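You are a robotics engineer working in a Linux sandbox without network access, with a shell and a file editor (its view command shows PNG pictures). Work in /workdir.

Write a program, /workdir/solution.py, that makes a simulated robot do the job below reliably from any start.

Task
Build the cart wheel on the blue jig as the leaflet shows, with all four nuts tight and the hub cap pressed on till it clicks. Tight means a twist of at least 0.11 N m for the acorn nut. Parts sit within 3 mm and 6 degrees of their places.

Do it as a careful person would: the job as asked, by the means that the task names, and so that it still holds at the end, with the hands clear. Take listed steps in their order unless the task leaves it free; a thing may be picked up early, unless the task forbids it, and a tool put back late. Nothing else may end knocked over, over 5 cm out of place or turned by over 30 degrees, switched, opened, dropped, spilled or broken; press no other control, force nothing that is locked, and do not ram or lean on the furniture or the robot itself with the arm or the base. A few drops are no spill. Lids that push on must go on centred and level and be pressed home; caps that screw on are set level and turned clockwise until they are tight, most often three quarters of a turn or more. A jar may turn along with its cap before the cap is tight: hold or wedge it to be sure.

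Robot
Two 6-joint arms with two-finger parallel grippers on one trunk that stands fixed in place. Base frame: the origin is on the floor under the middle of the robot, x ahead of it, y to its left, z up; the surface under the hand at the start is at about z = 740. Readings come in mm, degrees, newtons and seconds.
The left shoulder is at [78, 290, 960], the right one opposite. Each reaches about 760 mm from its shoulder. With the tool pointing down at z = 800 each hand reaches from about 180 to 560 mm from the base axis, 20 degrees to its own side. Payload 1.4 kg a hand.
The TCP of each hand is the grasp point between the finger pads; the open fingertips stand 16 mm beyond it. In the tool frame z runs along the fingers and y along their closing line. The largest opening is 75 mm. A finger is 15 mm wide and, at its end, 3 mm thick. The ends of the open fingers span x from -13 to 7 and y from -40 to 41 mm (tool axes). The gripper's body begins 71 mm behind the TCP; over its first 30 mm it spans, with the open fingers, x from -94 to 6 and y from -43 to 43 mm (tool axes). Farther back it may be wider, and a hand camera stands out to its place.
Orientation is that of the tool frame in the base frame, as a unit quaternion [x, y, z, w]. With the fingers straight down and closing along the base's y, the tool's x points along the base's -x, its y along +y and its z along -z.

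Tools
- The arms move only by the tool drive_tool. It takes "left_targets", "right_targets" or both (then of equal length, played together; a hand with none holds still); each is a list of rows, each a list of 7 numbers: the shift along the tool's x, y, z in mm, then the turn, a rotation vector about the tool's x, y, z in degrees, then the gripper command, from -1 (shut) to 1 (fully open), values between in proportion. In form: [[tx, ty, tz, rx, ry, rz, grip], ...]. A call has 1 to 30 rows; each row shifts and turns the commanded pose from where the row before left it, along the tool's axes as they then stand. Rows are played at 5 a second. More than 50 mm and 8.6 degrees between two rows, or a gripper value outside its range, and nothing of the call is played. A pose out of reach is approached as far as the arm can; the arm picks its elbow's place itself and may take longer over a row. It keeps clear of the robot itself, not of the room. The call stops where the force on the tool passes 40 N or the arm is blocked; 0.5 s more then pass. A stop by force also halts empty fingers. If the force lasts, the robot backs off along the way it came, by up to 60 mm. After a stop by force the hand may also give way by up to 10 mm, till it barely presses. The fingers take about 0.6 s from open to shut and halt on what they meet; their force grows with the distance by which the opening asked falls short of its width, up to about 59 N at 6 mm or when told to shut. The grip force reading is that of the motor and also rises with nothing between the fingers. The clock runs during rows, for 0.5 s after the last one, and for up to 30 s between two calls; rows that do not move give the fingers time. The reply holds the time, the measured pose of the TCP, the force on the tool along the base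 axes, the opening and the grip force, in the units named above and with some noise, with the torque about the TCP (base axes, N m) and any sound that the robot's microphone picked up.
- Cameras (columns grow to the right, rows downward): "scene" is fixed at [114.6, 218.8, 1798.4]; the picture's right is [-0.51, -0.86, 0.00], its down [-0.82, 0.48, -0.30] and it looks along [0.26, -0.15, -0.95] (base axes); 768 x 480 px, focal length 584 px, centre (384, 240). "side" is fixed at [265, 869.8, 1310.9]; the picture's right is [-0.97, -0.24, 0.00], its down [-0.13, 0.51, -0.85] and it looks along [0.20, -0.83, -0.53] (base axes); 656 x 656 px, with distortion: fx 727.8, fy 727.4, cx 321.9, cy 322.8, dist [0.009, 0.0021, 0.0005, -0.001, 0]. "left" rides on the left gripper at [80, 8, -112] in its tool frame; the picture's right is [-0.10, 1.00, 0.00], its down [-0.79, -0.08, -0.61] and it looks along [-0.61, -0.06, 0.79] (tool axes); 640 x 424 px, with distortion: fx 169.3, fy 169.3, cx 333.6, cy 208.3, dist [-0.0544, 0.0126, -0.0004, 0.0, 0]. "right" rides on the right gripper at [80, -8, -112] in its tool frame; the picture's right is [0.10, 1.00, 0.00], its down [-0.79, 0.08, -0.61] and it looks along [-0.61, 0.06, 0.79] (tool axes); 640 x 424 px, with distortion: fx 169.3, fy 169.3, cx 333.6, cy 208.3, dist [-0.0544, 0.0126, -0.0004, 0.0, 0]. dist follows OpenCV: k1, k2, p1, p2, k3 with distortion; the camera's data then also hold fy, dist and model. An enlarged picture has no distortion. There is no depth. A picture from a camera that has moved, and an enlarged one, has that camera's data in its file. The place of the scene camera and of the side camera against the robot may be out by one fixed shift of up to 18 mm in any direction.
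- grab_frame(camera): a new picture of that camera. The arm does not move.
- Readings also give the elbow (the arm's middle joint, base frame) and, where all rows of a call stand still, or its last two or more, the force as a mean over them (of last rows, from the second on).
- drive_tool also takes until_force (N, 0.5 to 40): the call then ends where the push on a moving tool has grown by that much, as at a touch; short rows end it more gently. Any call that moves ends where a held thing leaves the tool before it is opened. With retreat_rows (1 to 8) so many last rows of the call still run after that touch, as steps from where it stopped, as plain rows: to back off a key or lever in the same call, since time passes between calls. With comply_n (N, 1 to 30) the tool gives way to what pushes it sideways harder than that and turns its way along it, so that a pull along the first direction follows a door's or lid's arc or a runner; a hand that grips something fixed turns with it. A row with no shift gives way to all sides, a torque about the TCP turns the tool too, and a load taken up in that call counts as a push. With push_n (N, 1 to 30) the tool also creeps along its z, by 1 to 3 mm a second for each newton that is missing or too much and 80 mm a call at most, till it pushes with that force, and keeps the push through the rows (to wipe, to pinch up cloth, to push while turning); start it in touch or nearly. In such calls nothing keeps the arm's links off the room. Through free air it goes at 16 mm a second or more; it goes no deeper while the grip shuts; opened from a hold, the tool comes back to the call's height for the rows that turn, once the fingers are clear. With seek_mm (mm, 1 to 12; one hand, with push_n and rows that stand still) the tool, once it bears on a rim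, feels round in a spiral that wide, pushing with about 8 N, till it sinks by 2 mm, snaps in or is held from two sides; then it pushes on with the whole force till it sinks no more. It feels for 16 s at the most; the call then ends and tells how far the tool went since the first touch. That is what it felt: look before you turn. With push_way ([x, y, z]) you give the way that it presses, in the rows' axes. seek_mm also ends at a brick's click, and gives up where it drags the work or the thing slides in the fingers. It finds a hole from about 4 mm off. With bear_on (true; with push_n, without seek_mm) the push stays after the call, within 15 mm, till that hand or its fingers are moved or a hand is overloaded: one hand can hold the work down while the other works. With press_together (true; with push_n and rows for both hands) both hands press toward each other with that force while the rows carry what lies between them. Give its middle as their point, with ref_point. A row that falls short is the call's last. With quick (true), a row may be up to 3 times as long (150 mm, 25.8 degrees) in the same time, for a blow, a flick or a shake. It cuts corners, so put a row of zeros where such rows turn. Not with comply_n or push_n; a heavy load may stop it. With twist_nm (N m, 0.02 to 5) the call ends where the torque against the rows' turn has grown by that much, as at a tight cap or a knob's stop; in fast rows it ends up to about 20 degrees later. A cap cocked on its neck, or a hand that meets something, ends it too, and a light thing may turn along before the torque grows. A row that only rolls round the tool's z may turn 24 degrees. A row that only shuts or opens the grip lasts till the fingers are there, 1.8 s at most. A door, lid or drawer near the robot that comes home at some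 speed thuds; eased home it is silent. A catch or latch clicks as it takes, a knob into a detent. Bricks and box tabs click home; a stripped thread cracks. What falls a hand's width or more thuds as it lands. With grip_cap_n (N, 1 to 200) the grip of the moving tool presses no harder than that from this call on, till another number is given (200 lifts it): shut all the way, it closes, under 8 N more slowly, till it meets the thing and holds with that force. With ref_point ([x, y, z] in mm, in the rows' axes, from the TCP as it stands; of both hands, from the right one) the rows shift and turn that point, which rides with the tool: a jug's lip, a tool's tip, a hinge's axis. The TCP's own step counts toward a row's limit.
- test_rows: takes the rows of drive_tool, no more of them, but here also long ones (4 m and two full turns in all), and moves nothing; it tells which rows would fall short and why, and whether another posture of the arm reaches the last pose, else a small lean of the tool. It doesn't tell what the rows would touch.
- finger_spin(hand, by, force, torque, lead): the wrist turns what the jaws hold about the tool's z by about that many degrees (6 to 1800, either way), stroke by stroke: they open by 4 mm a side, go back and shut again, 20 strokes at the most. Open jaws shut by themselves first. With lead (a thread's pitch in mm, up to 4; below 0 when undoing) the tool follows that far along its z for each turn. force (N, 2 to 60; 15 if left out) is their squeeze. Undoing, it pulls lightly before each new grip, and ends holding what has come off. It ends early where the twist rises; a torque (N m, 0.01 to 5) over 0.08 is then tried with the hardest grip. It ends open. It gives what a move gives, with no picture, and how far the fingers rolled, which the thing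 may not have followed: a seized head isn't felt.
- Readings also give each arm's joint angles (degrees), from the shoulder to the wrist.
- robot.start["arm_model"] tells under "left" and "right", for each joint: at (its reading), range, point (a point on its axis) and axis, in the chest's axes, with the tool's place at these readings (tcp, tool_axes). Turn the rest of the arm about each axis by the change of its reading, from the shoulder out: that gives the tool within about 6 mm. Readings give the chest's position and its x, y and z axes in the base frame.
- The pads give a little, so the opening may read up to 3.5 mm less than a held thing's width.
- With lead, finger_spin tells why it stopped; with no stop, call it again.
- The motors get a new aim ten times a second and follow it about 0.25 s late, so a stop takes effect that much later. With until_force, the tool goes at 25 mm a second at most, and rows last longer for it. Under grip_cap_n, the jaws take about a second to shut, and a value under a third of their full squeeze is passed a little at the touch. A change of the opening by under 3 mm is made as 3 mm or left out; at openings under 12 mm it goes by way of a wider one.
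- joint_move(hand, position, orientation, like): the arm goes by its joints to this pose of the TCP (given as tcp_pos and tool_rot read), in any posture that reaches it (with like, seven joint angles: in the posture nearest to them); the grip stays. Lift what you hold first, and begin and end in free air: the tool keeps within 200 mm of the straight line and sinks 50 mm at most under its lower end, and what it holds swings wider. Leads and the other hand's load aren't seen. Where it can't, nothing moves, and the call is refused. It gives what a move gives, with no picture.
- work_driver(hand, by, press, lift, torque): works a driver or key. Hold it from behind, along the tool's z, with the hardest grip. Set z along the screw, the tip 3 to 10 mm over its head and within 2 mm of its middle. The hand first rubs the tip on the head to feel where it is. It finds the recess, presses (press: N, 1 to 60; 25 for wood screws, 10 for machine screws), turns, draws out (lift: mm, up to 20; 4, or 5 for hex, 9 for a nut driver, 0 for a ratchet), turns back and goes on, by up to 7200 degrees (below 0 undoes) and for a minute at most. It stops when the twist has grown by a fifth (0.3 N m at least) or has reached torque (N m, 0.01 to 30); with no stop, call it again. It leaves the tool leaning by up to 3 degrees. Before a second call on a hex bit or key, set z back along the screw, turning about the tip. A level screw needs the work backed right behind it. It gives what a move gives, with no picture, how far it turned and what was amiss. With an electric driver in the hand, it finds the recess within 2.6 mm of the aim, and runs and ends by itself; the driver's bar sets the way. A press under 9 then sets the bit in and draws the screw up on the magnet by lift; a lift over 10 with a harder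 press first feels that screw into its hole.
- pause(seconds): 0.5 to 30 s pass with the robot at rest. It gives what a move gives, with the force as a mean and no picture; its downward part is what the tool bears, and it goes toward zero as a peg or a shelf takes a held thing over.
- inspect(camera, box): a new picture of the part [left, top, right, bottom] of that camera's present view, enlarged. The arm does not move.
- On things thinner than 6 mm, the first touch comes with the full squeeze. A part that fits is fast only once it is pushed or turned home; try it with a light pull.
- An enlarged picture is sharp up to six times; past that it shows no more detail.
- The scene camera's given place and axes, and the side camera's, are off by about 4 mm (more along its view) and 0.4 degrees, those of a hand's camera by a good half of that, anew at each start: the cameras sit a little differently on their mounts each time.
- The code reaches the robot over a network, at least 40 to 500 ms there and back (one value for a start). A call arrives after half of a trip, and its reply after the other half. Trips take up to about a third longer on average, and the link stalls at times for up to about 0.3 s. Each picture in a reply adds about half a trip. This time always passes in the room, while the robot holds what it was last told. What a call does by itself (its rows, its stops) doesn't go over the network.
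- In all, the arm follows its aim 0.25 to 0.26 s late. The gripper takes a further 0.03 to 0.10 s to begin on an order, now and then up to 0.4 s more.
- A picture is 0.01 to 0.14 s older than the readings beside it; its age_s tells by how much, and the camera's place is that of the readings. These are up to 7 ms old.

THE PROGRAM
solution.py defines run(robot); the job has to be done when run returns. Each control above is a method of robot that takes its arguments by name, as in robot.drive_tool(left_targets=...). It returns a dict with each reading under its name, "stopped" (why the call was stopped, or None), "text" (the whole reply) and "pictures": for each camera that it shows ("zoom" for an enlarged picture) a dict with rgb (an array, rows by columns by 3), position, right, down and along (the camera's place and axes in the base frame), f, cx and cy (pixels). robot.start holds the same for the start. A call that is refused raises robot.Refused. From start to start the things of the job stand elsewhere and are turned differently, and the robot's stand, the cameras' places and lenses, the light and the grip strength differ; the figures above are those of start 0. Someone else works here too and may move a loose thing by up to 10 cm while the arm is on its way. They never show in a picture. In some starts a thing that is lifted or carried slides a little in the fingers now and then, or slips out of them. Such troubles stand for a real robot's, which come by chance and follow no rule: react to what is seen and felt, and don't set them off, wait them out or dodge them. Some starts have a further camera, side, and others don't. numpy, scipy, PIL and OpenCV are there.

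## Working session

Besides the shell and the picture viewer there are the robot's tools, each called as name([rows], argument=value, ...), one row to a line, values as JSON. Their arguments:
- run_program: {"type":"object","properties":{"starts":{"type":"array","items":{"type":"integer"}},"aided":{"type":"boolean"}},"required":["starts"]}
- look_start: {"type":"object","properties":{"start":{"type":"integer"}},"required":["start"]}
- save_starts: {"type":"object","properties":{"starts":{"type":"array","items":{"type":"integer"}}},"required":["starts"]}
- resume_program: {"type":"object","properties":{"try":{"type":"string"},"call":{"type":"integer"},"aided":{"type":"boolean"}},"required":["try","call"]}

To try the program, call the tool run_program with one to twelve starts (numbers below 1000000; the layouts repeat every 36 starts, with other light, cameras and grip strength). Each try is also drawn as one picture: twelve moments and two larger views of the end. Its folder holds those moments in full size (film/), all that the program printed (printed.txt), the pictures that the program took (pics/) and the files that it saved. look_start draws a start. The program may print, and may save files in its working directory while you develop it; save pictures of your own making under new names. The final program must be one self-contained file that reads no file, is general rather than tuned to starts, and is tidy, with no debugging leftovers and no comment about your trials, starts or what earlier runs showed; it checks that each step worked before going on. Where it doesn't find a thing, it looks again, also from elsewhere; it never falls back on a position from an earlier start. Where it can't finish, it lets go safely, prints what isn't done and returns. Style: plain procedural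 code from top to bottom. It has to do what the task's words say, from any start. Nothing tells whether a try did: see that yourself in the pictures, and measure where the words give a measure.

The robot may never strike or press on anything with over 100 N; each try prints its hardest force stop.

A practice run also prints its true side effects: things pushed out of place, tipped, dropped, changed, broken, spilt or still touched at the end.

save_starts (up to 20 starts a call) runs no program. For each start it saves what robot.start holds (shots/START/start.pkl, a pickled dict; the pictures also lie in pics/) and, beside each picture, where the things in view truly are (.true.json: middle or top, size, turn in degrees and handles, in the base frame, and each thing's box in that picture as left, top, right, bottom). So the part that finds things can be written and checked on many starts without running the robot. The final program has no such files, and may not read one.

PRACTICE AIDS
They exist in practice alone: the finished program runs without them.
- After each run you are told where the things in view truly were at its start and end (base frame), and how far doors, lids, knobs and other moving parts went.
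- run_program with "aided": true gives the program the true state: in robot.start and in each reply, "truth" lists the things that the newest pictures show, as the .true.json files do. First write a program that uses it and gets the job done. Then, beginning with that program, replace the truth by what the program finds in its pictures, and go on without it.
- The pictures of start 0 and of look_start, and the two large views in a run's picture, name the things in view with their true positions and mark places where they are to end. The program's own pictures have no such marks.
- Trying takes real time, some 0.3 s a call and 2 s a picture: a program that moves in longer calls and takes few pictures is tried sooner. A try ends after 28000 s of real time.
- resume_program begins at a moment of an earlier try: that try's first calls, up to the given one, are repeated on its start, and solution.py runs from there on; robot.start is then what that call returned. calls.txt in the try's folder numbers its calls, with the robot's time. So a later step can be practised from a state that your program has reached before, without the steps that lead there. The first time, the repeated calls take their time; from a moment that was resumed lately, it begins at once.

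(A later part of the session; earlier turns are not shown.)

View /workdir/v/a.png

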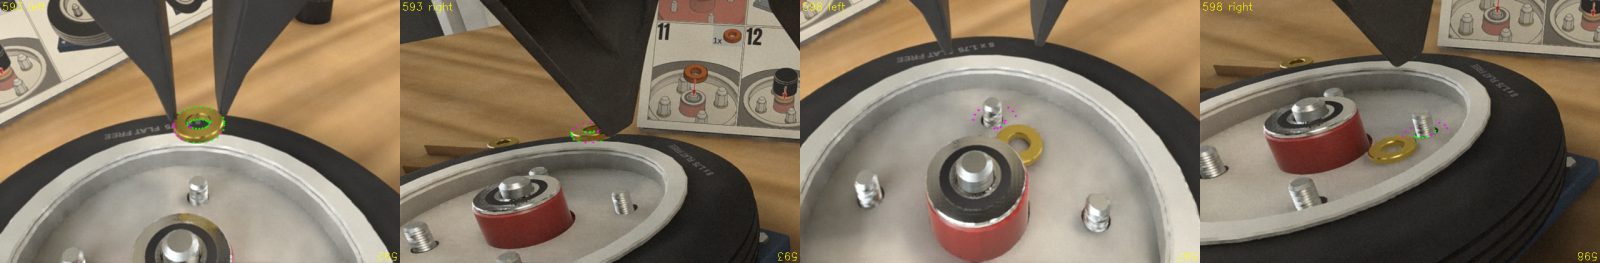

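```bash
cd /workdir && ls && wc -l src/*.py dev/*.py && cat build.sh st && cat src/p1_geom.py src/p2_arm.py
```

```text
__pycache__
build.sh
dev
lg
pics
runs
sheet.py
shots
solution.py
src
st
start0
v
    46 src/dbg.py
    98 src/p1_geom.py
   290 src/p2_arm.py
   257 src/p3_vision.py
   147 src/p4_shapes.py
   169 src/p5_setup.py
   212 src/p6_survey.py
   277 src/p7_pick.py
   470 src/p8_place.py
    49 dev/basic.py
    10 dev/close.py
    32 dev/dims.py
    35 dev/e10.py
     7 dev/e11.py
    24 dev/e12.py
    20 dev/e13.py
    23 dev/e14.py
    41 dev/e15.py
    23 dev/e16.py
     6 dev/e17.py
    15 dev/e2.py
    17 dev/e3.py
    31 dev/e4.py
    28 dev/e5.py
    24 dev/e6.py
    48 dev/e7.py
    11 dev/e8.py
    16 dev/e9.py
    22 dev/e_body.py
     7 dev/e_cap.py
     8 dev/fits.py
    54 dev/kin.py
    11 dev/lint.py
     8 dev/m1.py
    37 dev/m10.py
    30 dev/m2.py
    14 dev/m3.py
    17 dev/m4.py
    11 dev/m5.py
    49 dev/m6.py
    12 dev/m7.py
    12 dev/m8.py
     5 dev/m9.py
    41 dev/off.py
     8 dev/pics.py
    20 dev/plot.py
    20 dev/scans.py
    10 dev/show.py
    27 dev/stats.py
    14 dev/steps.py
    87 dev/vis.py
  2950 total
#!/bin/bash
# build.sh [experiment.py]
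cd /workdir; cat src/p[0-9]*.py src/dbg.py "$@" > solution.py; python -m py_compile solution.py
#!/bin/bash
# st UPTO [run/state] : builds the stepwise program; prints the call to resume from
cd /workdir; (echo "UPTO=$1; FROM='$2'"; cat dev/steps.py) > /tmp/e.py; ./build.sh /tmp/e.py
[ -n "$2" ] && python -c "import pickle;print('call',pickle.load(open('runs/$2.pkl','rb'))[2])"; true
"""Builds the cart wheel on the blue jig. Lengths are in mm, angles in degrees, forces in N."""
import itertools
from collections import namedtuple
from contextlib import suppress

import cv2
import numpy as np
from numpy.linalg import inv, norm
from scipy.linalg import block_diag
from scipy.spatial import ConvexHull
from scipy.spatial.transform import Rotation

cv2.setNumThreads(1)

TABLE = 740.0
SIDE = {'left': 1, 'right': -1}
OTHER = {'left': 'right', 'right': 'left'}
RAD = np.pi / 180

world = {}      # the robot, the jig, the loose parts and the parts that are built in
arms = {}       # what is known of each arm


class Trouble(Exception):
    """A step that cannot be finished."""


class Slip(Trouble):
    """A held part has left the fingers."""


# ---------------------------------------------------------------- geometry

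def rx(a):
    c, s = np.cos(a * RAD), np.sin(a * RAD)
    return np.array([[1, 0, 0], [0, c, -s], [0, s, c]])


def ry(a):
    c, s = np.cos(a * RAD), np.sin(a * RAD)
    return np.array([[c, 0, s], [0, 1, 0], [-s, 0, c]])


def rz(a):
    c, s = np.cos(a * RAD), np.sin(a * RAD)
    return np.array([[c, -s, 0], [s, c, 0], [0, 0, 1]])


def pose(rot=None, at=(0, 0, 0)):
    out = np.eye(4)
    out[:3, 3] = at
    if rot is not None:
        out[:3, :3] = rot
    return out


def shift(x=0.0, y=0.0, z=0.0):
    return pose(at=(x, y, z))


def apply(frame, points):
    return np.asarray(points, float) @ frame[:3, :3].T + frame[:3, 3]


def twist(six):
    return pose(Rotation.from_rotvec(six[3:], degrees=True).as_matrix(), six[:3])


def untwist(frame):
    return np.r_[frame[:3, 3], Rotation.from_matrix(frame[:3, :3]).as_rotvec(degrees=True)]


def unit(v):
    return v / (norm(v, axis=-1, keepdims=True) + 1e-12)


def wrap(angle, period=360.0):
    return (angle + period / 2) % period - period / 2


def yaw_of(frame):
    """Turn about the vertical, for upright parts and for hands whose closing line is level."""
    return np.arctan2(-frame[0, 1], frame[1, 1]) / RAD


def lean_of(frame):
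    return np.arccos(np.clip(frame[2, 2], -1, 1)) / RAD


def pointing(yaw, tilt):
    """Fingers down, their tips leaning by tilt towards the heading yaw."""
    return rz(yaw) @ ry(180 - tilt)


def blend(a, b, share):
    step = untwist(inv(a) @ b)
    return a @ twist(step * share)


# ---------------------------------------------------------------- the arms

LOWEST = np.array([-140, -80, 26, -83, 8, -110.0])
HIGHEST = np.array([165, 112, 168, 83, 172, 110.0])
FRICTION = np.array([0.5, 1.7, 0.9, 0.9, 0.7, 0.75])        # how far each joint trails its aim
SCATTER = np.array([0.1, 0.22, 0.3, 0.2, 0.16, 0.2])        # how well each joint makes a small step
STIFFNESS = np.array([80, 80, 80, 10, 10, 10.0]) * RAD      # N m for each degree
ERROR_SIZES = np.r_[30, 30, 6, 0.02, 0.02, 4, [3] * 6, [3] * 6, [0.2] * 6, [1.0] * 6]
MIDDLE = np.array([30, 45, 70, 40, 90, 0.0])


def links(hand, q):
    """The frames of the six joints and of the tool, as the motors read them."""
    s = SIDE[hand]
    steps = [pose(rz(-s * q[0]), (60, 300 * s, 960)), pose(ry(q[1]), (20, 0, 0)), pose(ry(q[2]), (0, 0, 264)),
             pose(ry(q[3]), (-60, 0, 245)), pose(rx(-s * (q[4] - 90)), (0, 0, 74)), pose(rz(-s * q[5])),
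             shift(44, 0, 166.3)]
    return list(itertools.accumulate(steps, np.matmul))


def jacobian(hand, q, point):
    """Shift of the point and turn of the tool for one degree of each joint."""
    f, s = links(hand, q), SIDE[hand]
    axes = np.array([-s * f[0][:3, 2], f[1][:3, 1], f[2][:3, 1], f[3][:3, 1], -s * f[4][:3, 0], -s * f[5][:3, 2]])
    levers = point - np.array([frame[:3, 3] for frame in f[:6]])
    return np.vstack([np.cross(axes, levers).T * RAD, axes.T])


def solve_joints(hand, tool):
    s, rot = SIDE[hand], tool[:3, :3]
    wrist = tool[:3, 3] - rot @ [44, 0, 166.3] - [60, 300 * s, 960]
    swing = np.arctan2(wrist[1], wrist[0]) / RAD
    rot = rz(-swing) @ rot
    pitch, side = np.arctan2(rot[0, 2], rot[2, 2]) / RAD % 360, -np.arcsin(rot[1, 2]) / RAD
    rot = rx(-side) @ ry(-pitch) @ rot
    out, up = norm(wrist[:2]) - 20 - 74 * np.sin(pitch * RAD), wrist[2] - 74 * np.cos(pitch * RAD)
    upper, fore = 264, np.hypot(60, 245)
    bend = np.arccos(np.clip((out ** 2 + up ** 2 - upper ** 2 - fore ** 2) / (2 * upper * fore), -1, 1))
    shoulder = (np.arctan2(out, up) - np.arctan2(fore * np.sin(bend), upper + fore * np.cos(bend))) / RAD
    elbow = (bend + np.arctan2(60, 245)) / RAD
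    roll = np.arctan2(rot[1, 0], rot[0, 0]) / RAD
    return np.array([-s * swing, shoulder, elbow, pitch - shoulder - elbow, 90 - s * side, -s * roll])


def error_terms(hand, q, play):
    """The arm's errors: of its foot, of its joints (zero, play, scale) and of its hand."""
    e = arms[hand]['errors']
    return twist(e[:6]), e[6:12] - e[18:24] * play + e[24:] * (q - MIDDLE) / 100, twist(e[12:18])


def model_pose(hand, q, play):
    foot, joints, palm = error_terms(hand, q, play)
    return foot @ links(hand, q + joints)[-1] @ palm


def hand_pose(hand):
    """Where the fingers truly are, as far as known."""
    arm = arms[hand]
    return arm['patch'] @ model_pose(hand, arm['q'], arm['play'])


def joints_for(hand, target):
    arm = arms[hand]
    foot, _, palm = error_terms(hand, MIDDLE, 0)
    q = solve_joints(hand, inv(arm['patch'] @ foot) @ target @ inv(palm))
    return q - error_terms(hand, q, arm['play'])[1]


def joint_room(hand, target):
    q = joints_for(hand, target)
    return min((q - LOWEST).min(), (HIGHEST - q).min())


def fit_errors(hand):
    """Fits the arm's errors to all poses that its camera has measured against the jig."""
    arm = arms[hand]
    spread = np.array([0.4, 0.4, 0.4, 0.12, 0.12, 0.12])
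    for _ in range(4):
        normal, right = np.diag(ERROR_SIZES ** -2.0), -arm['errors'] / ERROR_SIZES ** 2
        for q, play, seen in arm['sightings']:
            foot, joints, _ = error_terms(hand, q, play)
            here = model_pose(hand, q, play)
            miss = untwist(inv(here) @ world['jig']['pose'] @ seen) / spread
            local = np.kron(np.eye(2), here[:3, :3].T)
            by_foot = np.eye(6)
            by_foot[:3, 3:] = np.cross(np.eye(3), here[:3, 3] - foot[:3, 3]).T * RAD
            by_joint = (local @ np.kron(np.eye(2), foot[:3, :3])
                        @ jacobian(hand, q + joints, apply(inv(foot), here[:3, 3])))
            rows = np.hstack([local @ by_foot, by_joint, np.eye(6), -by_joint * play, by_joint * (q - MIDDLE) / 100])
            rows /= spread[:, None]
            weight = 1 / (1 + miss @ miss / 30)
            normal += weight * rows.T @ rows
            right += weight * rows.T @ miss
        arm['errors'] = arm['errors'] + np.linalg.solve(normal, right)


def read_tool(reply, hand):
    return pose(Rotation.from_quat(reply[hand + '_tool_rot']).as_matrix(), reply[hand + '_tcp_pos'])


def read_joints(reply, hand):
    """The joint readings, with their rounding made good from the tool's pose."""
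    q, tool = np.array(reply[hand + '_joint angles'])[[0, 1, 3, 4, 5, 6]], read_tool(reply, hand)
    here = links(hand, q)[-1]
    rows = jacobian(hand, q, here[:3, 3])
    miss = np.r_[tool[:3, 3] - here[:3, 3], untwist(tool @ inv(here))[3:]]
    return q + np.linalg.solve(rows.T @ rows + np.eye(6), rows.T @ miss)


def take_readings(reply):
    for hand, arm in arms.items():
        q = read_joints(reply, hand)
        arm['play'], arm['q'] = np.clip(arm['play'] + (q - arm['q']) / 0.17, -1, 1), q
        arm['width'] = reply[hand + '_grip_width']
        arm['force'] = np.array(reply[hand + '_wrist_force'])
        arm['moment'] = np.array(reply[hand + '_moment'])


def rows_between(a, b, opening, quick):
    step = untwist(inv(a) @ b)
    n = int(max(norm(step[:3]) / 48, norm(step[3:]) / 8.3) / (3 if quick else 1)) + 1
    stops = [blend(a, b, i / n) for i in range(n + 1)]
    return [[*map(float, untwist(inv(p) @ r)), float(opening / 37.5 - 1)] for p, r in zip(stops, stops[1:])]


def regain(hand):
    """After rows that fell short, brings the arm to a known aim close to where it is."""
    arm, robot = arms[hand], world['robot']
    for lift in (0, 15, 40, 80):
        tool = shift(lift / 2, lift / 2 * SIDE[hand], lift) @ links(hand, arm['q'])[-1]
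        q = solve_joints(hand, tool)
        try:
            take_readings(robot.joint_move(hand=hand, position=tool[:3, 3].tolist(), like=np.insert(q, 2, 0).tolist(),
                                           orientation=Rotation.from_matrix(tool[:3, :3]).as_quat().tolist()))
        except robot.Refused:
            continue
        arm['aim'], arm['side'] = q, np.zeros(6)
        return
    raise Trouble(f'the {hand} arm is stuck')


def send(hand, aims, opening=None, **options):
    """Plays joint aims, one a row. The opening is one value or one for each aim."""
    arm = arms[hand]
    openings = np.broadcast_to(arm['opening'] if opening is None else opening, len(aims))
    tools = [links(hand, q)[-1] for q in [arm['aim'], *aims]]
    rows = [row for a, b, o in zip(tools, tools[1:], openings) for row in rows_between(a, b, o, options.get('quick'))]
    arm['aim'], arm['opening'] = aims[-1], openings[-1]
    for first in range(0, len(rows), 30):
        reply = world['robot'].drive_tool(**{hand + '_targets': rows[first:first + 30]}, **options)
        take_readings(reply)
        world['heard'] += [line for line in reply['text'].splitlines() if line.startswith('heard')]
        if reply['stopped']:
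            arm['aim'], arm['side'] = arm['q'], np.zeros(6)
            break
        if 'out of reach' in reply['text']:
            regain(hand)
            break
    if arm['held']:
        kind = arm['held']['kind']
        if 'left the tool' in str(reply['stopped']) or arm['width'] < GRIPS[kind].width - (8 if kind in SLANTS else 5):
            raise Slip(f'the {kind} has slipped out of the fingers')


def bend(hand, point, force, q=None):
    """How far the aims must lie beyond the joints for a point of the hand to press with that force."""
    return jacobian(hand, arms[hand]['q'] if q is None else q, point)[:3].T @ force / RAD / 1000 / STIFFNESS


def burden(hand):
    """How far the aims must lead to carry what the hand holds."""
    held = arms[hand]['held']
    return bend(hand, place_of(held)[:3, 3], [0, 0, WEIGHTS.get(held['kind'], 0)]) if held else np.zeros(6)


def trail(hand, side):
    """How far the aims must lead for the joints to move to these sides."""
    back, forth = arms[hand]['lead']
    return (forth + back) / 2 + side * (forth - back) / 2 + burden(hand)


def learn_trail(hand, slid, rate):
    """Joints that have just slid to rest show how far they trail."""
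    arm = arms[hand]
    behind = arm['aim'] - arm['q'] - burden(hand)
    for j in np.flatnonzero(slid):
        way, side = int(arm['side'][j] > 0), arm['side'][j]
        found = np.clip(behind[j], side * FRICTION[j] - 2.5, side * FRICTION[j] + 2.5)
        arm['lead'][[way, 1 - way], j] += rate * (found - arm['lead'][way, j]) * np.array([1, 0.4])


def follow(hand, path, opening=None, extra=0.0, free=True, **options):
    """Takes the joints along a path, their aims leading by what friction takes, plus extra."""
    arm = arms[hand]
    aims, turned_at, run = [], arm['q'].copy(), np.zeros(6)
    for q, more in zip(path, np.broadcast_to(extra, (len(path), 6))):
        going = abs(q - turned_at) > 0.12
        side = np.where(going, np.sign(q - turned_at), arm['side'])
        run = run * (side == arm['side']) + going * abs(q - turned_at)
        arm['side'], turned_at = side, np.where(going, q, turned_at)
        aims.append(q + trail(hand, arm['side']) + more)
    send(hand, aims, opening, **options)
    if free:
        learn_trail(hand, run > 0.7, 0.4)


def eased(n):
    return (1 - np.cos(np.arange(1, n + 1) * np.pi / n)) / 2


def line_to(hand, start, end, pace):
    """Joint path of a straight, eased move; pace is the mean step of a row."""
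    step = untwist(inv(start) @ end)
    n = int(max(norm(step[:3]) / pace, norm(step[3:]) / min(5, pace / 3))) + 2
    path = [joints_for(hand, blend(start, end, share)) for share in eased(n)]
    return [np.clip(q, LOWEST - [0, 0, 8, 3, 3, 4], HIGHEST + 3) for q in path]


def move(hand, *targets, pace=25, opening=None, free=True):
    stops = [hand_pose(hand), *targets]
    path = [q for a, b in zip(stops, stops[1:]) for q in line_to(hand, a, b, pace)]
    follow(hand, path + path[-1:], opening, free=free)


def miss_of(hand, target, point):
    """Shift of a point of the hand, and turn, that would bring the hand to the target."""
    here = hand_pose(hand)
    return np.r_[apply(target, point) - apply(here, point), untwist(target @ inv(here))[3:]]


def nudge(hand, miss, point, allowed):
    """One small correction, by those joints that promise to leave the least of the miss."""
    arm = arms[hand]
    rows = jacobian(hand, arm['q'], apply(hand_pose(hand), point)) / allowed[:, None]
    miss = miss / allowed
    best = (np.inf,)
    for chosen in itertools.product((False, True), repeat=6):
        chosen = np.array(chosen)
        if chosen.any():
            part = rows[:, chosen]
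            step = np.linalg.solve(part.T @ part + 0.01 * np.eye(chosen.sum()), part.T @ miss)
            cost = norm(miss - part @ step) ** 2 + 0.5 * norm(part * SCATTER[chosen]) ** 2
            if cost < best[0]:
                best = (cost, chosen, step)
    _, chosen, step = best
    before, goal = arm['q'], arm['q'].copy()
    goal[chosen] += step
    arm['side'][chosen] = np.sign(step)
    aim = goal + trail(hand, arm['side'] * chosen)
    send(hand, [aim, aim])
    arm['asked'] = goal - before  #D
    learn_trail(hand, chosen & ((abs(arm['q'] - before) > 0.22) | (abs(goal - before) > 0.45)), 0.4)


def settle(hand, target, point=(0, 0, 0), allowed=(1, 1, 1, 1.5, 1.5, 1.5), tries=6):
    """Corrects the hand's pose until each part of its miss is about within what is allowed."""
    allowed = np.array(allowed, float)
    for _ in range(tries):
        miss = miss_of(hand, target, point)
        if norm(miss / allowed) < 1.3:
            return True
        nudge(hand, miss, point, allowed)
    return norm(miss_of(hand, target, point) / allowed) < 1.3


def set_fingers(hand, opening, rows=3, **options):
    send(hand, [arms[hand]['aim']] * rows, opening, **options)


def relax(hand, opening=None):
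    """Takes the strain out of the joints, and then sets the fingers."""
    arm = arms[hand]
    arm['side'] = np.zeros(6)
    rest = arm['q'] + trail(hand, arm['side'])
    send(hand, [rest] * 5, [arm['opening']] * 2 + [arm['opening'] if opening is None else opening] * 3)


def shoulder_way(hand, point):
    """The point's shift for each mm that the shoulder alone lowers it, and the joints' turn for that."""
    column = jacobian(hand, arms[hand]['q'], point)[:3, 1]
    return column / -column[2], np.eye(6)[1] / -column[2]


def sink(hand, point, depth):
    """Lowers the point by the shoulder alone, the other joints resting."""
    arm = arms[hand]
    arm['side'] = np.eye(6)[1]
    first, step = arm['q'] + trail(hand, arm['side']), shoulder_way(hand, point)[1] * depth
    send(hand, [first + step * share for share in (0, 0.25, 0.5, 0.75, 1, 1)])
```

```bash
cd /workdir && cat src/p3_vision.py src/p4_shapes.py
```

```text
# ---------------------------------------------------------------- seeing

def camera_frame(picture):
    u, _, v = np.linalg.svd(np.array([picture['right'], picture['down'], picture['along']]).T)
    return pose(u @ v, picture['position'])


def pixels(view, points):
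    """Array positions of points given in the camera's frame."""
    return points[..., :2] / np.maximum(points[..., 2:], 1.0) * view['f'] + view['centre']


def look(hand, point, span):
    """An enlarged picture, about span wide at the point; None if the point is out of sight."""
    arm = arms[hand]
    lens = arm['lens']
    seen = apply(inv(hand_pose(hand) @ arm['mount']), point)
    ray = seen[:2] / max(seen[2], 1.0)
    r2 = min(ray @ ray, 4.0)
    middle = ray * (1 + lens['k'][0] * r2 + lens['k'][1] * r2 ** 2) * lens['f'] + lens['centre']
    if not ((middle > 0) & (middle < lens['size'])).all():
        return None
    half = lens['size'] / 2 * np.clip(span * lens['f'] * norm(seen) / seen[2] ** 2 / lens['size'][0], 1 / 6, 0.99)
    middle = np.clip(middle, half, lens['size'] - half)
    return picture_of(hand, [int(v) for v in (*(middle - half), *(middle + half))])


def picture_of(hand, box):
    arm = arms[hand]
    picture = world['robot'].inspect(camera=hand, box=box)['pictures']['zoom']
    return {'hand': hand, 'pose': hand_pose(hand), 'mount': arm['mount'], 'width': arm['width'], 'slopes': {},
            'rgb': picture['rgb'], 'f': picture['f'], 'centre': np.array([picture['cx'], picture['cy']]) - 0.5}


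def eye_of(view):
    return view['pose'] @ view['mount']


def in_picture(view, spots, border=3):
    return ((spots > border) & (spots < np.array(view['rgb'].shape[1::-1]) - 1 - border)).all(-1)


def sample(image, spots):
    spots = spots.astype('f4')
    return cv2.remap(image, spots[..., 0], spots[..., 1], cv2.INTER_LINEAR)


def slopes(view, blur):
    if blur not in view['slopes']:
        image = cv2.GaussianBlur(np.sqrt(view['rgb'].astype('f4') + 8) * 16, (0, 0), blur)
        view['slopes'][blur] = (cv2.Sobel(image, -1, 1, 0, scale=blur / 8), cv2.Sobel(image, -1, 0, 1, scale=blur / 8))
    return view['slopes'][blur]


def contrast(view, blur, spots, normals):
    """Strength of the picture's edges at the spots, as far as they run square to the normals."""
    gx, gy = (sample(image, spots) for image in slopes(view, blur))
    nx, ny = normals[..., :1].astype('f4'), normals[..., 1:].astype('f4')
    return np.maximum(norm(gx * nx + gy * ny, axis=-1) - 0.7 * norm(gy * nx - gx * ny, axis=-1), 0)


def outline(shape, eye, spacing):
    """Points and tangents along a shape's edges, seen from the eye (all in the shape's frame)."""
    points, tangents = [], []
    for x, y, r, z in shape['rings']:
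        n = int(np.clip(2 * np.pi * r / spacing, 10, 120))
        a = (np.arange(n) + 0.5) * 2 * np.pi / n
        points.append(np.c_[x + r * np.cos(a), y + r * np.sin(a), np.full(n, z)])
        tangents.append(np.c_[-np.sin(a), np.cos(a), np.zeros(n)])
    for x, y, *profile in shape['profiles']:
        (r, z), (dr, dz) = np.transpose(profile[:-1]), np.diff(profile, axis=0).T
        n = int(np.clip(2 * np.pi * r.mean() / spacing, 10, 120))
        a = (np.arange(n)[:, None] + 0.5) * 2 * np.pi / n
        facing = ((eye[0] - x) * np.cos(a) + (eye[1] - y) * np.sin(a) - r) * dz - (eye[2] - z) * dr > 0
        turn, corner = np.nonzero(facing[:, 1:] != facing[:, :-1])
        a, r, z = a[turn, 0], r[corner + 1], z[corner + 1]
        points.append(np.c_[x + r * np.cos(a), y + r * np.sin(a), z])
        tangents.append(np.c_[-np.sin(a), np.cos(a), np.zeros(len(a))])
    lines = list(shape['lines'])
    for x, y, r, low, high in shape['sides']:
        towards = np.arctan2(eye[1] - y, eye[0] - x)
        aside = np.arccos(min(1, r / np.hypot(eye[0] - x, eye[1] - y)))
        for a in (towards - aside, towards + aside):
            lines.append([np.array([x + r * np.cos(a), y + r * np.sin(a), z]) for z in (low, high)])
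    for x, y, z, r in shape['balls']:
        away = np.array([x, y, z]) - eye
        right = unit(np.cross(away, [0, 0, 1]))
        up = unit(np.cross(right, away))
        a = np.linspace(0.2, np.pi - 0.2, int(np.clip(np.pi * r / spacing, 5, 30)))[:, None]
        points.append([x, y, z] + r * (np.cos(a) * right + np.sin(a) * up))
        tangents.append(np.cos(a) * up - np.sin(a) * right)
    for a, b in lines:
        n = int(np.clip(norm(b - a) / spacing, 2, 24))
        points.append(a + (np.arange(n)[:, None] + 1) / (n + 1) * (b - a))
        tangents.append(np.tile(unit(b - a), (n, 1)))
    return np.vstack(points), np.vstack(tangents)


def hidden(points, eye, shape, margin):
    """Which points the shape, grown by the margin, hides from the eye (all in the shape's frame)."""
    way = eye - points + 1e-7
    out = np.zeros(len(points), bool)
    if shape['tubes']:
        x, y, inner, outer, low, high = np.array(shape['tubes'], float).T
        ox, oy, dx, dy, dz = points[:, :1] - x, points[:, 1:2] - y, way[:, :1], way[:, 1:2], way[:, 2:]
        flat = dx ** 2 + dy ** 2
        middle = -(ox * dx + oy * dy) / flat
        nearest = ox ** 2 + oy ** 2 - middle ** 2 * flat
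        half = np.sqrt(np.maximum((outer + margin) ** 2 - nearest, 0) / flat)
        a, b = (low - margin - points[:, 2:]) / dz, (high + margin - points[:, 2:]) / dz
        enter = np.maximum(np.maximum(np.minimum(a, b), middle - half), 0)
        leave = np.minimum(np.minimum(np.maximum(a, b), middle + half), 1)
        farthest = nearest + flat * np.maximum((enter - middle) ** 2, (leave - middle) ** 2)
        out |= ((leave > enter) & ((inner == 0) | (farthest > (inner - margin) ** 2))).any(1)
    for planes in shape['hulls']:
        rate = way @ planes[:, :3].T
        cross = (margin - planes[:, 3] - points @ planes[:, :3].T) / rate
        out |= np.where(rate > 0, cross, 1).min(1) > np.where(rate < 0, cross, 0).max(1)
    return out


def place_of(thing, views=()):
    """A thing's pose. That of a held thing is kept against its hand."""
    if not thing['holder']:
        return thing['pose']
    own = [view['pose'] for view in views if view['hand'] == thing['holder']]
    return (own[0] if own else hand_pose(thing['holder'])) @ thing['pose']


def visible_edges(view, thing, views, screens, spacing=7):
    """World points, pixel places and pixel normals of the edges of a thing that the view shows."""
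    eye, place = eye_of(view), place_of(thing, views)
    local_eye = apply(inv(place), eye[:3, 3])
    points, tangents = outline(thing['shape'], local_eye, spacing * norm(local_eye) / view['f'])
    shown = ~hidden(points, local_eye, thing['shape'], -0.2)
    points, tangents = apply(place, points[shown]), tangents[shown] @ place[:3, :3].T
    seen = apply(inv(eye), points)
    spots = pixels(view, seen)
    shown = in_picture(view, spots) & (seen[:, 2] > 20)
    for other in screens:
        if other is not thing and shown.any():
            back = inv(place_of(other, views))
            shown[shown] = ~hidden(apply(back, points[shown]), apply(back, eye[:3, 3]), other['shape'],
                                   other['shape']['margin'])
    along = unit(pixels(view, seen + 0.05 * tangents @ eye[:3, :3]) - spots)[shown]
    return points[shown], spots[shown], np.c_[-along[:, 1], along[:, 0]]


def nearest_edges(view, spots, normals, reach):
    """Distance along each normal to the likeliest edge, and how sure that edge is."""
    steps = np.arange(-2 * reach - 2, 2 * reach + 3) / 2
    blur = 1.0 if reach < 5 else 1.5 if reach < 10 else 2.5
    g = contrast(view, blur, spots[:, None] + steps[:, None] * normals[:, None], normals[:, None])
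    peak = (g[:, 1:-1] >= g[:, 2:]) & (g[:, 1:-1] > g[:, :-2])
    score = peak * np.minimum(g[:, 1:-1], 10) * np.exp(-0.85 * (steps[1:-1] / reach) ** 2)
    rows, best = np.arange(len(g)), score.argmax(1) + 1
    before, top, after = g[rows, best - 1], g[rows, best], g[rows, best + 1]
    distance = steps[best] + 0.25 * np.clip((before - after) / (before - 2 * top + after - 1e-9), -1, 1)
    return distance, np.clip(top / 2.2 - 0.6, 0, 1) * peak.any(1)


def pose_rows(frame, points, pull):
    """Change of the pixel distances for a small twist of the frame that carries the points."""
    pull = pull @ frame[:3, :3]
    return np.hstack([pull, np.cross(apply(inv(frame), points), pull) * RAD])


def fit(views, things, free, screens=(), reaches=(10, 6, 3, 2, 2)):
    """Lays the things' edges on those of the views.

    free lists (view or thing, six spreads): these poses are corrected in place. Each thing and each view is told
    as 'match' which share of its edges was found, and as 'count' how many were in sight.
    """
    before = [item['pose'].copy() for item, _ in free]
    spreads = block_diag(*(np.diag(spread) if np.ndim(spread) == 1 else spread for _, spread in free))
    firm = inv(spreads @ spreads.T + 1e-6 * np.eye(len(spreads)))
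    screens = [*things, *screens, *(fingers_of(view) for view in views)]
    for reach in reaches:
        found = []
        for view, thing in itertools.product(views, things):
            others = [s for s in screens if not (s['kind'] == thing['kind'] == 'fingers')]
            points, spots, normals = visible_edges(view, thing, views, others)
            if not len(points):
                continue
            eye = eye_of(view)
            seen = apply(inv(eye), points)
            pull = np.c_[normals, -(normals * seen[:, :2]).sum(1) / seen[:, 2]] * view['f'] / seen[:, 2:]
            pull = pull @ eye[:3, :3].T
            rows = np.zeros((len(points), len(firm)))
            for k, (item, _) in enumerate(free):
                if item is thing:
                    rows[:, 6 * k:6 * k + 6] = pose_rows(place_of(thing, views), points, pull)
                elif 'hand' in item:
                    sign = int(item['hand'] == thing['holder']) - int(item is view)
                    rows[:, 6 * k:6 * k + 6] = sign * pose_rows(item['pose'], points, pull)
            found.append((rows, *nearest_edges(view, spots, normals, reach), np.tile([id(view), id(thing)], (len(points), 1))))
        if not found:
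            break
        rows, distance, sure, owners = (np.concatenate(column) for column in zip(*found))
        back = -np.concatenate([untwist(inv(start) @ item['pose']) for start, (item, _) in zip(before, free)])
        step, scale = np.zeros(len(firm)), max(reach / 3, 0.8)
        for _ in range(6):
            weight = 0.3 * sure / (1 + ((distance - rows @ step) / scale) ** 2) ** 2 / scale ** 2
            step = np.linalg.solve(rows.T @ (rows * weight[:, None]) + firm, rows.T @ (weight * distance) + firm @ back)
        for k, (item, _) in enumerate(free):
            item['pose'] = item['pose'] @ twist(step[6 * k:6 * k + 6])
    for item in (*views, *things):
        good = (sure * (abs(distance - rows @ step) < 1.3))[(owners == id(item)).any(1)] if found else []
        item['count'], item['match'] = len(good), float(np.sum(good) / max(len(good), 8))


def sweep(views, things, shifts, screens=(), blur=2.0):
    """How well the things' edges show in the views for each of the shifts (world axes)."""
    total, count = np.zeros(len(shifts)), 0
    screens = [*things, *screens, *(fingers_of(view) for view in views if things[0]['kind'] != 'fingers')]
    for view in views:
        edges = [visible_edges(view, thing, views, screens) for thing in things]
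        points, _, normals = (np.vstack(column) for column in zip(*edges))
        keep = np.linspace(0, len(points) - 1, min(len(points), 90)).astype(int)
        count += len(keep)
        back = inv(eye_of(view))
        for first in range(0, len(shifts) if len(keep) else 0, 2000):
            spots = pixels(view, apply(back, points[keep]) + shifts[first:first + 2000, None] @ back[:3, :3].T)
            total[first:first + 2000] += np.minimum(contrast(view, blur, spots, normals[keep]) / 6, 1).sum(1)
    return total / max(count, 12)


def grid(*axes):
    """Shifts on a grid; each axis is (direction, reach, step)."""
    ranges = [np.arange(-int(reach / step), int(reach / step) + 1) * step for _, reach, step in axes]
    return np.stack(np.meshgrid(*ranges), -1).reshape(-1, len(axes)) @ np.array([way for way, _, _ in axes], float)


def level_grid(reach, step):
    return grid(((1, 0, 0), reach, step), ((0, 1, 0), reach, step))


def across_grid(view, point, reach, step):
    """Shifts square to the ray from the view's eye to the point."""
    ray = unit(point - eye_of(view)[:3, 3])
    right = unit(np.cross(ray, eye_of(view)[:3, 1]))
    return grid((right, reach, step), (np.cross(ray, right), reach, step))


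def best_shift(views, things, shifts, screens=(), blur=2.0):
    scores = sweep(views, things, shifts, screens, blur) - 0.04 * norm(shifts, axis=1) / norm(shifts, axis=1).max()
    return shift(*shifts[scores.argmax()]), scores.max()


def on_plane(view, spots, height):
    """Where the rays through the spots meet the level plane at that height."""
    eye = eye_of(view)
    spots = np.atleast_2d(spots)
    rays = np.c_[(spots - view['centre']) / view['f'], np.ones(len(spots))] @ eye[:3, :3].T
    return eye[:3, 3] + rays * (height - eye[2, 3]) / np.minimum(rays[:, 2:], -0.05)


# ---------------------------------------------------------------- the shapes

def shape(rings=(), sides=(), tubes=(), balls=(), lines=(), hulls=(), profiles=(), margin=0.5):
    """Edges and bodies. Rings are (r, z), sides (r, low, high), tubes (inner, outer, low, high), balls (z, r);
    a profile is a chain of (r, z) along a turned surface, of which only the outline shows."""
    def centred(items):
        return [(0, 0, *item) for item in items]
    return {'rings': centred(rings), 'sides': centred(sides), 'tubes': centred(tubes), 'balls': centred(balls),
            'lines': list(lines), 'hulls': [ConvexHull(corners).equations for corners in hulls],
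            'profiles': centred(profiles), 'margin': margin}


def merged(*shapes):
    out = {key: [item for one in shapes for item in one[key]] for key in shapes[0] if key != 'margin'}
    return {**out, 'margin': shapes[0]['margin']}


def moved(one, x, y):
    out = {key: [(item[0] + x, item[1] + y, *item[2:]) for item in one[key]]
           for key in ('rings', 'sides', 'tubes', 'balls', 'profiles')}
    out['lines'] = [(a + [x, y, 0], b + [x, y, 0]) for a, b in one['lines']]
    out['hulls'] = [np.c_[p[:, :3], p[:, 3] - p[:, :2] @ [x, y]] for p in one['hulls']]
    return {**out, 'margin': one['margin']}


def corners(count, across, z, turn=0.0):
    a = (turn + (np.arange(count) + 0.5) * 360 / count) * RAD
    r = across / 2 / np.cos(np.pi / count)
    return np.c_[r * np.cos(a), r * np.sin(a), np.full(count, z)]


def loop(points):
    return [(points[i - 1], points[i]) for i in range(len(points))]


def hexagon(across, low, high):
    """A six-sided prism with its flats towards x."""
    foot, top = corners(6, across, low), corners(6, across, high)
    return shape(lines=loop(foot) + loop(top) + list(zip(foot, top)), hulls=[np.vstack([foot, top])])


def bore(r, low, high):
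    return [(r + 1, high), (r, high), (r, low), (r + 1, low)]


def at_studs(one):
    return merged(*(moved(one, x, y) for x, y in STUDS))


STUDS = [(x, y) for x in (28.28, -28.28) for y in (-28.28, 28.28)]
POST_TOP, PIN_TOP = 40.5, 72.3
PLATE = corners(4, 170, 10.0)
DISH = [(55, 0.4), (61.7, 0.4), (62.65, 1.4), (62.65, 13.25), (69.7, 13.25), (69.9, 14.6), (69.3, 15.4), (60.8, 15.4),
        (59.3, 12.8), (59.3, 3)]
WASHER = [(4.8, 3), (4.4, 2.6), (4.4, 0.4), (4.8, 0), (9.07, 0), (9.47, 0.4), (9.47, 2.6), (9.07, 3)]
SEAL = [(10, 0), (15.1, 0), (16.06, 1), (16.06, 6.8), (15.1, 7.8), (7.2, 7.8), (6.37, 6.9), (6.37, 0)]
CAP = [(10, 0), (19.9, 0), (20.3, 0.4), (20.3, 27.7), (19.5, 30.7), (5, 30.7)]
SHOULDER = [(101.3, 32.2), (98.9, 34.9), (92, 39.9), (65.1, 41.5), (62.9, 39.2)]

SHAPES = {
    'jig': merged(
        shape(rings=[(4.1, PIN_TOP), (10, 12.8)], sides=[(5.9, 13, 70)], tubes=[(0, 5.9, 0, 71)],
              lines=loop(PLATE) + loop(corners(4, 170, 1.0)), hulls=[np.vstack([PLATE, corners(4, 170, 0.0)])]),
        at_studs(shape(rings=[(12.03, POST_TOP)], sides=[(12.03, 10, POST_TOP)], tubes=[(7.3, 12.03, 0, POST_TOP)],
                       lines=loop(corners(6, 13.55, POST_TOP, 30)))),
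        *(moved(shape(lines=loop(corners(6, 10, 13.8))), x, y) for x in (72, -72) for y in (72, -72))),
    'bolt': merged(hexagon(13.05, 0.75, 5.3), shape(rings=[(2.95, 22.2)], sides=[(3.95, 6, 20)], tubes=[(0, 3.85, 0, 20.5)])),
    'lower bearing': shape(rings=[(16.47, 0.3), (11.77, 12), (8.47, 12), (7.04, 12)], sides=[(13.85, 4, 11)],
                           tubes=[(6.2, 14, 0, 11.2), (6.2, 16.3, 0.6, 2)]),
    'upper bearing': shape(rings=[(14, 0.7), (16.55, 11.5), (11.8, 12), (8.55, 12), (6.7, 12)], sides=[(14, 1, 9)],
                           tubes=[(6.2, 14, 0.7, 11.2), (6.2, 16.5, 10.3, 11.5)]),
    'spacer': shape(rings=[(9.3, 1.2), (9.3, 28), (6.15, 28.1)], sides=[(9.3, 2, 27)], tubes=[(6.15, 9.3, 1.2, 28)]),
    'red rim half': merged(
        shape(rings=[(70, 1.9), (62.4, 32.5), (14.05, 52.7)], sides=[(16.5, 36, 51)],
              tubes=[(60, 69.5, 0, 1.9), (14.05, 62.4, 0, 32.5), (14.05, 16.5, 0, 52)]),
        at_studs(shape(rings=[(4.75, 33.5)]))),
    'tyre': shape(profiles=[SHOULDER + [(r, 42 - z) for r, z in SHOULDER[::-1]] + SHOULDER[:2]],
                  tubes=[(63, 101, 10, 32), (63, 91, 2.8, 39.2), (65.3, 72, 1, 41)]),
    'white rim half': merged(
        shape(rings=[(17.5, 3)], profiles=[DISH, bore(17.5, 0, 3)],
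              tubes=[(17.7, 62, -0.6, -0.4), (59.6, 62.4, 1.2, 13), (60.4, 62.4, 12, 14.5), (60.9, 69.6, 13.4, 15.2)]),
        at_studs(shape(rings=[(4.75, 3)], profiles=[bore(4.75, 0, 3)]))),
    'washer': shape(profiles=[WASHER + WASHER[:2]], sides=[(9.47, 0, 3)], tubes=[(4.6, 9.3, 0.3, 2.7)]),
    'nut': merged(hexagon(14.15, 0, 16), shape(balls=[(16.2, 6.5)], tubes=[(0, 5.5, 0, 20)])),
    'seal': shape(profiles=[SEAL], rings=[(16.06, 6.9)], sides=[(16.06, 1, 6.8)], tubes=[(6.5, 15.9, 0.8, 7)]),
    'cap': shape(profiles=[CAP], sides=[(20.3, 1, 26.7)], tubes=[(0, 20, 0.4, 27.7), (0, 19.3, 1, 30.6)]),
}
BUILT_SHAPES = {
    'white rim half': merged(shape(rings=[(17.5, 3)], profiles=[DISH],
                                   tubes=[(17.7, 62, 0, 2.8), *(tube[2:] for tube in SHAPES['white rim half']['tubes'][1:])]),
                             at_studs(shape(rings=[(4.75, 3)]))),
}

# One finger in the hand's frame, y counted from its pad: the tip, the part behind it, and its edges in the picture.
CORNER = np.array([4.0, 0, 16.8])
KNUCKLE = [[4.4, 0, -10.2], [4.4, 7.6, -10.2], [-30.5, 0, -10.2], [-29, 7.6, -10.2]]
FINGER = [np.array([[4, 0, 16.9], [4.6, 2.5, 16.9], [-7.6, 0, 16.4], [-7.6, 2.5, 16.4], *KNUCKLE]),
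          np.array([*KNUCKLE, [5, 0, -58], [5, 27, -52], [-70, 0, -58], [-66, 27, -52]])]
FINGER_EDGE = np.array([[4.67, 12.16, -22], [4.34, 7.56, -10.24], [4.6, 2.45, 16.93], [3.44, 0, 16.93],
                        [-7.57, -0.04, 16.44], [-28.56, 0.35, -8]])
PALM = np.array(list(itertools.product((-94, 8), (-50, 50), (-71, -190))), float)


def thing_of(kind, place, holder=None):
    return {'kind': kind, 'shape': SHAPES[kind], 'pose': place, 'holder': holder}


def both_fingers(points, width):
    return [(points + [0, width / 2, 0]) * [1, s, 1] for s in (1, -1)]


def finger_shape(width):
    return shape(lines=[edge for points in both_fingers(FINGER_EDGE, width) for edge in loop(points)[1:]])


def fingers_of(view):
    if 'fingers' not in view:
        hulls = [points for part in FINGER for points in both_fingers(part, view['width'])]
        view['fingers'] = {'kind': 'fingers', 'holder': view['hand'], 'pose': np.eye(4),
                           'shape': shape(hulls=[*hulls, PALM], margin=0.7)}
    return view['fingers']


def hand_points(hand, width):
    """Points all over the fingers, the palm and the camera."""
    camera = arms[hand]['mount']
    bodies = [*(points for part in FINGER for points in both_fingers(part, width)), PALM,
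              apply(camera, list(itertools.product((-16, 16), (-16, 16), (-26, 6))))]
    return np.vstack([(body[:, None] + body)[np.triu_indices(8)] / 2 for body in bodies])


def clearance(points, things):
    """The least distance of the points from the things and the table."""
    least = points[:, 2].min() - TABLE
    for thing in things:
        if norm(points - thing['pose'][:3, 3], axis=1).min() > 150:
            continue
        local = apply(inv(thing['pose']), points)
        for x, y, inner, outer, low, high in thing['shape']['tubes']:
            r = np.hypot(local[:, 0] - x, local[:, 1] - y)
            gaps = [r - outer, (inner or -99) - r, low - local[:, 2], local[:, 2] - high]
            least = min(least, np.max(gaps, axis=0).min())
        for planes in thing['shape']['hulls']:
            least = min(least, (local @ planes[:, :3].T + planes[:, 3]).max(1).min())
    return least
```

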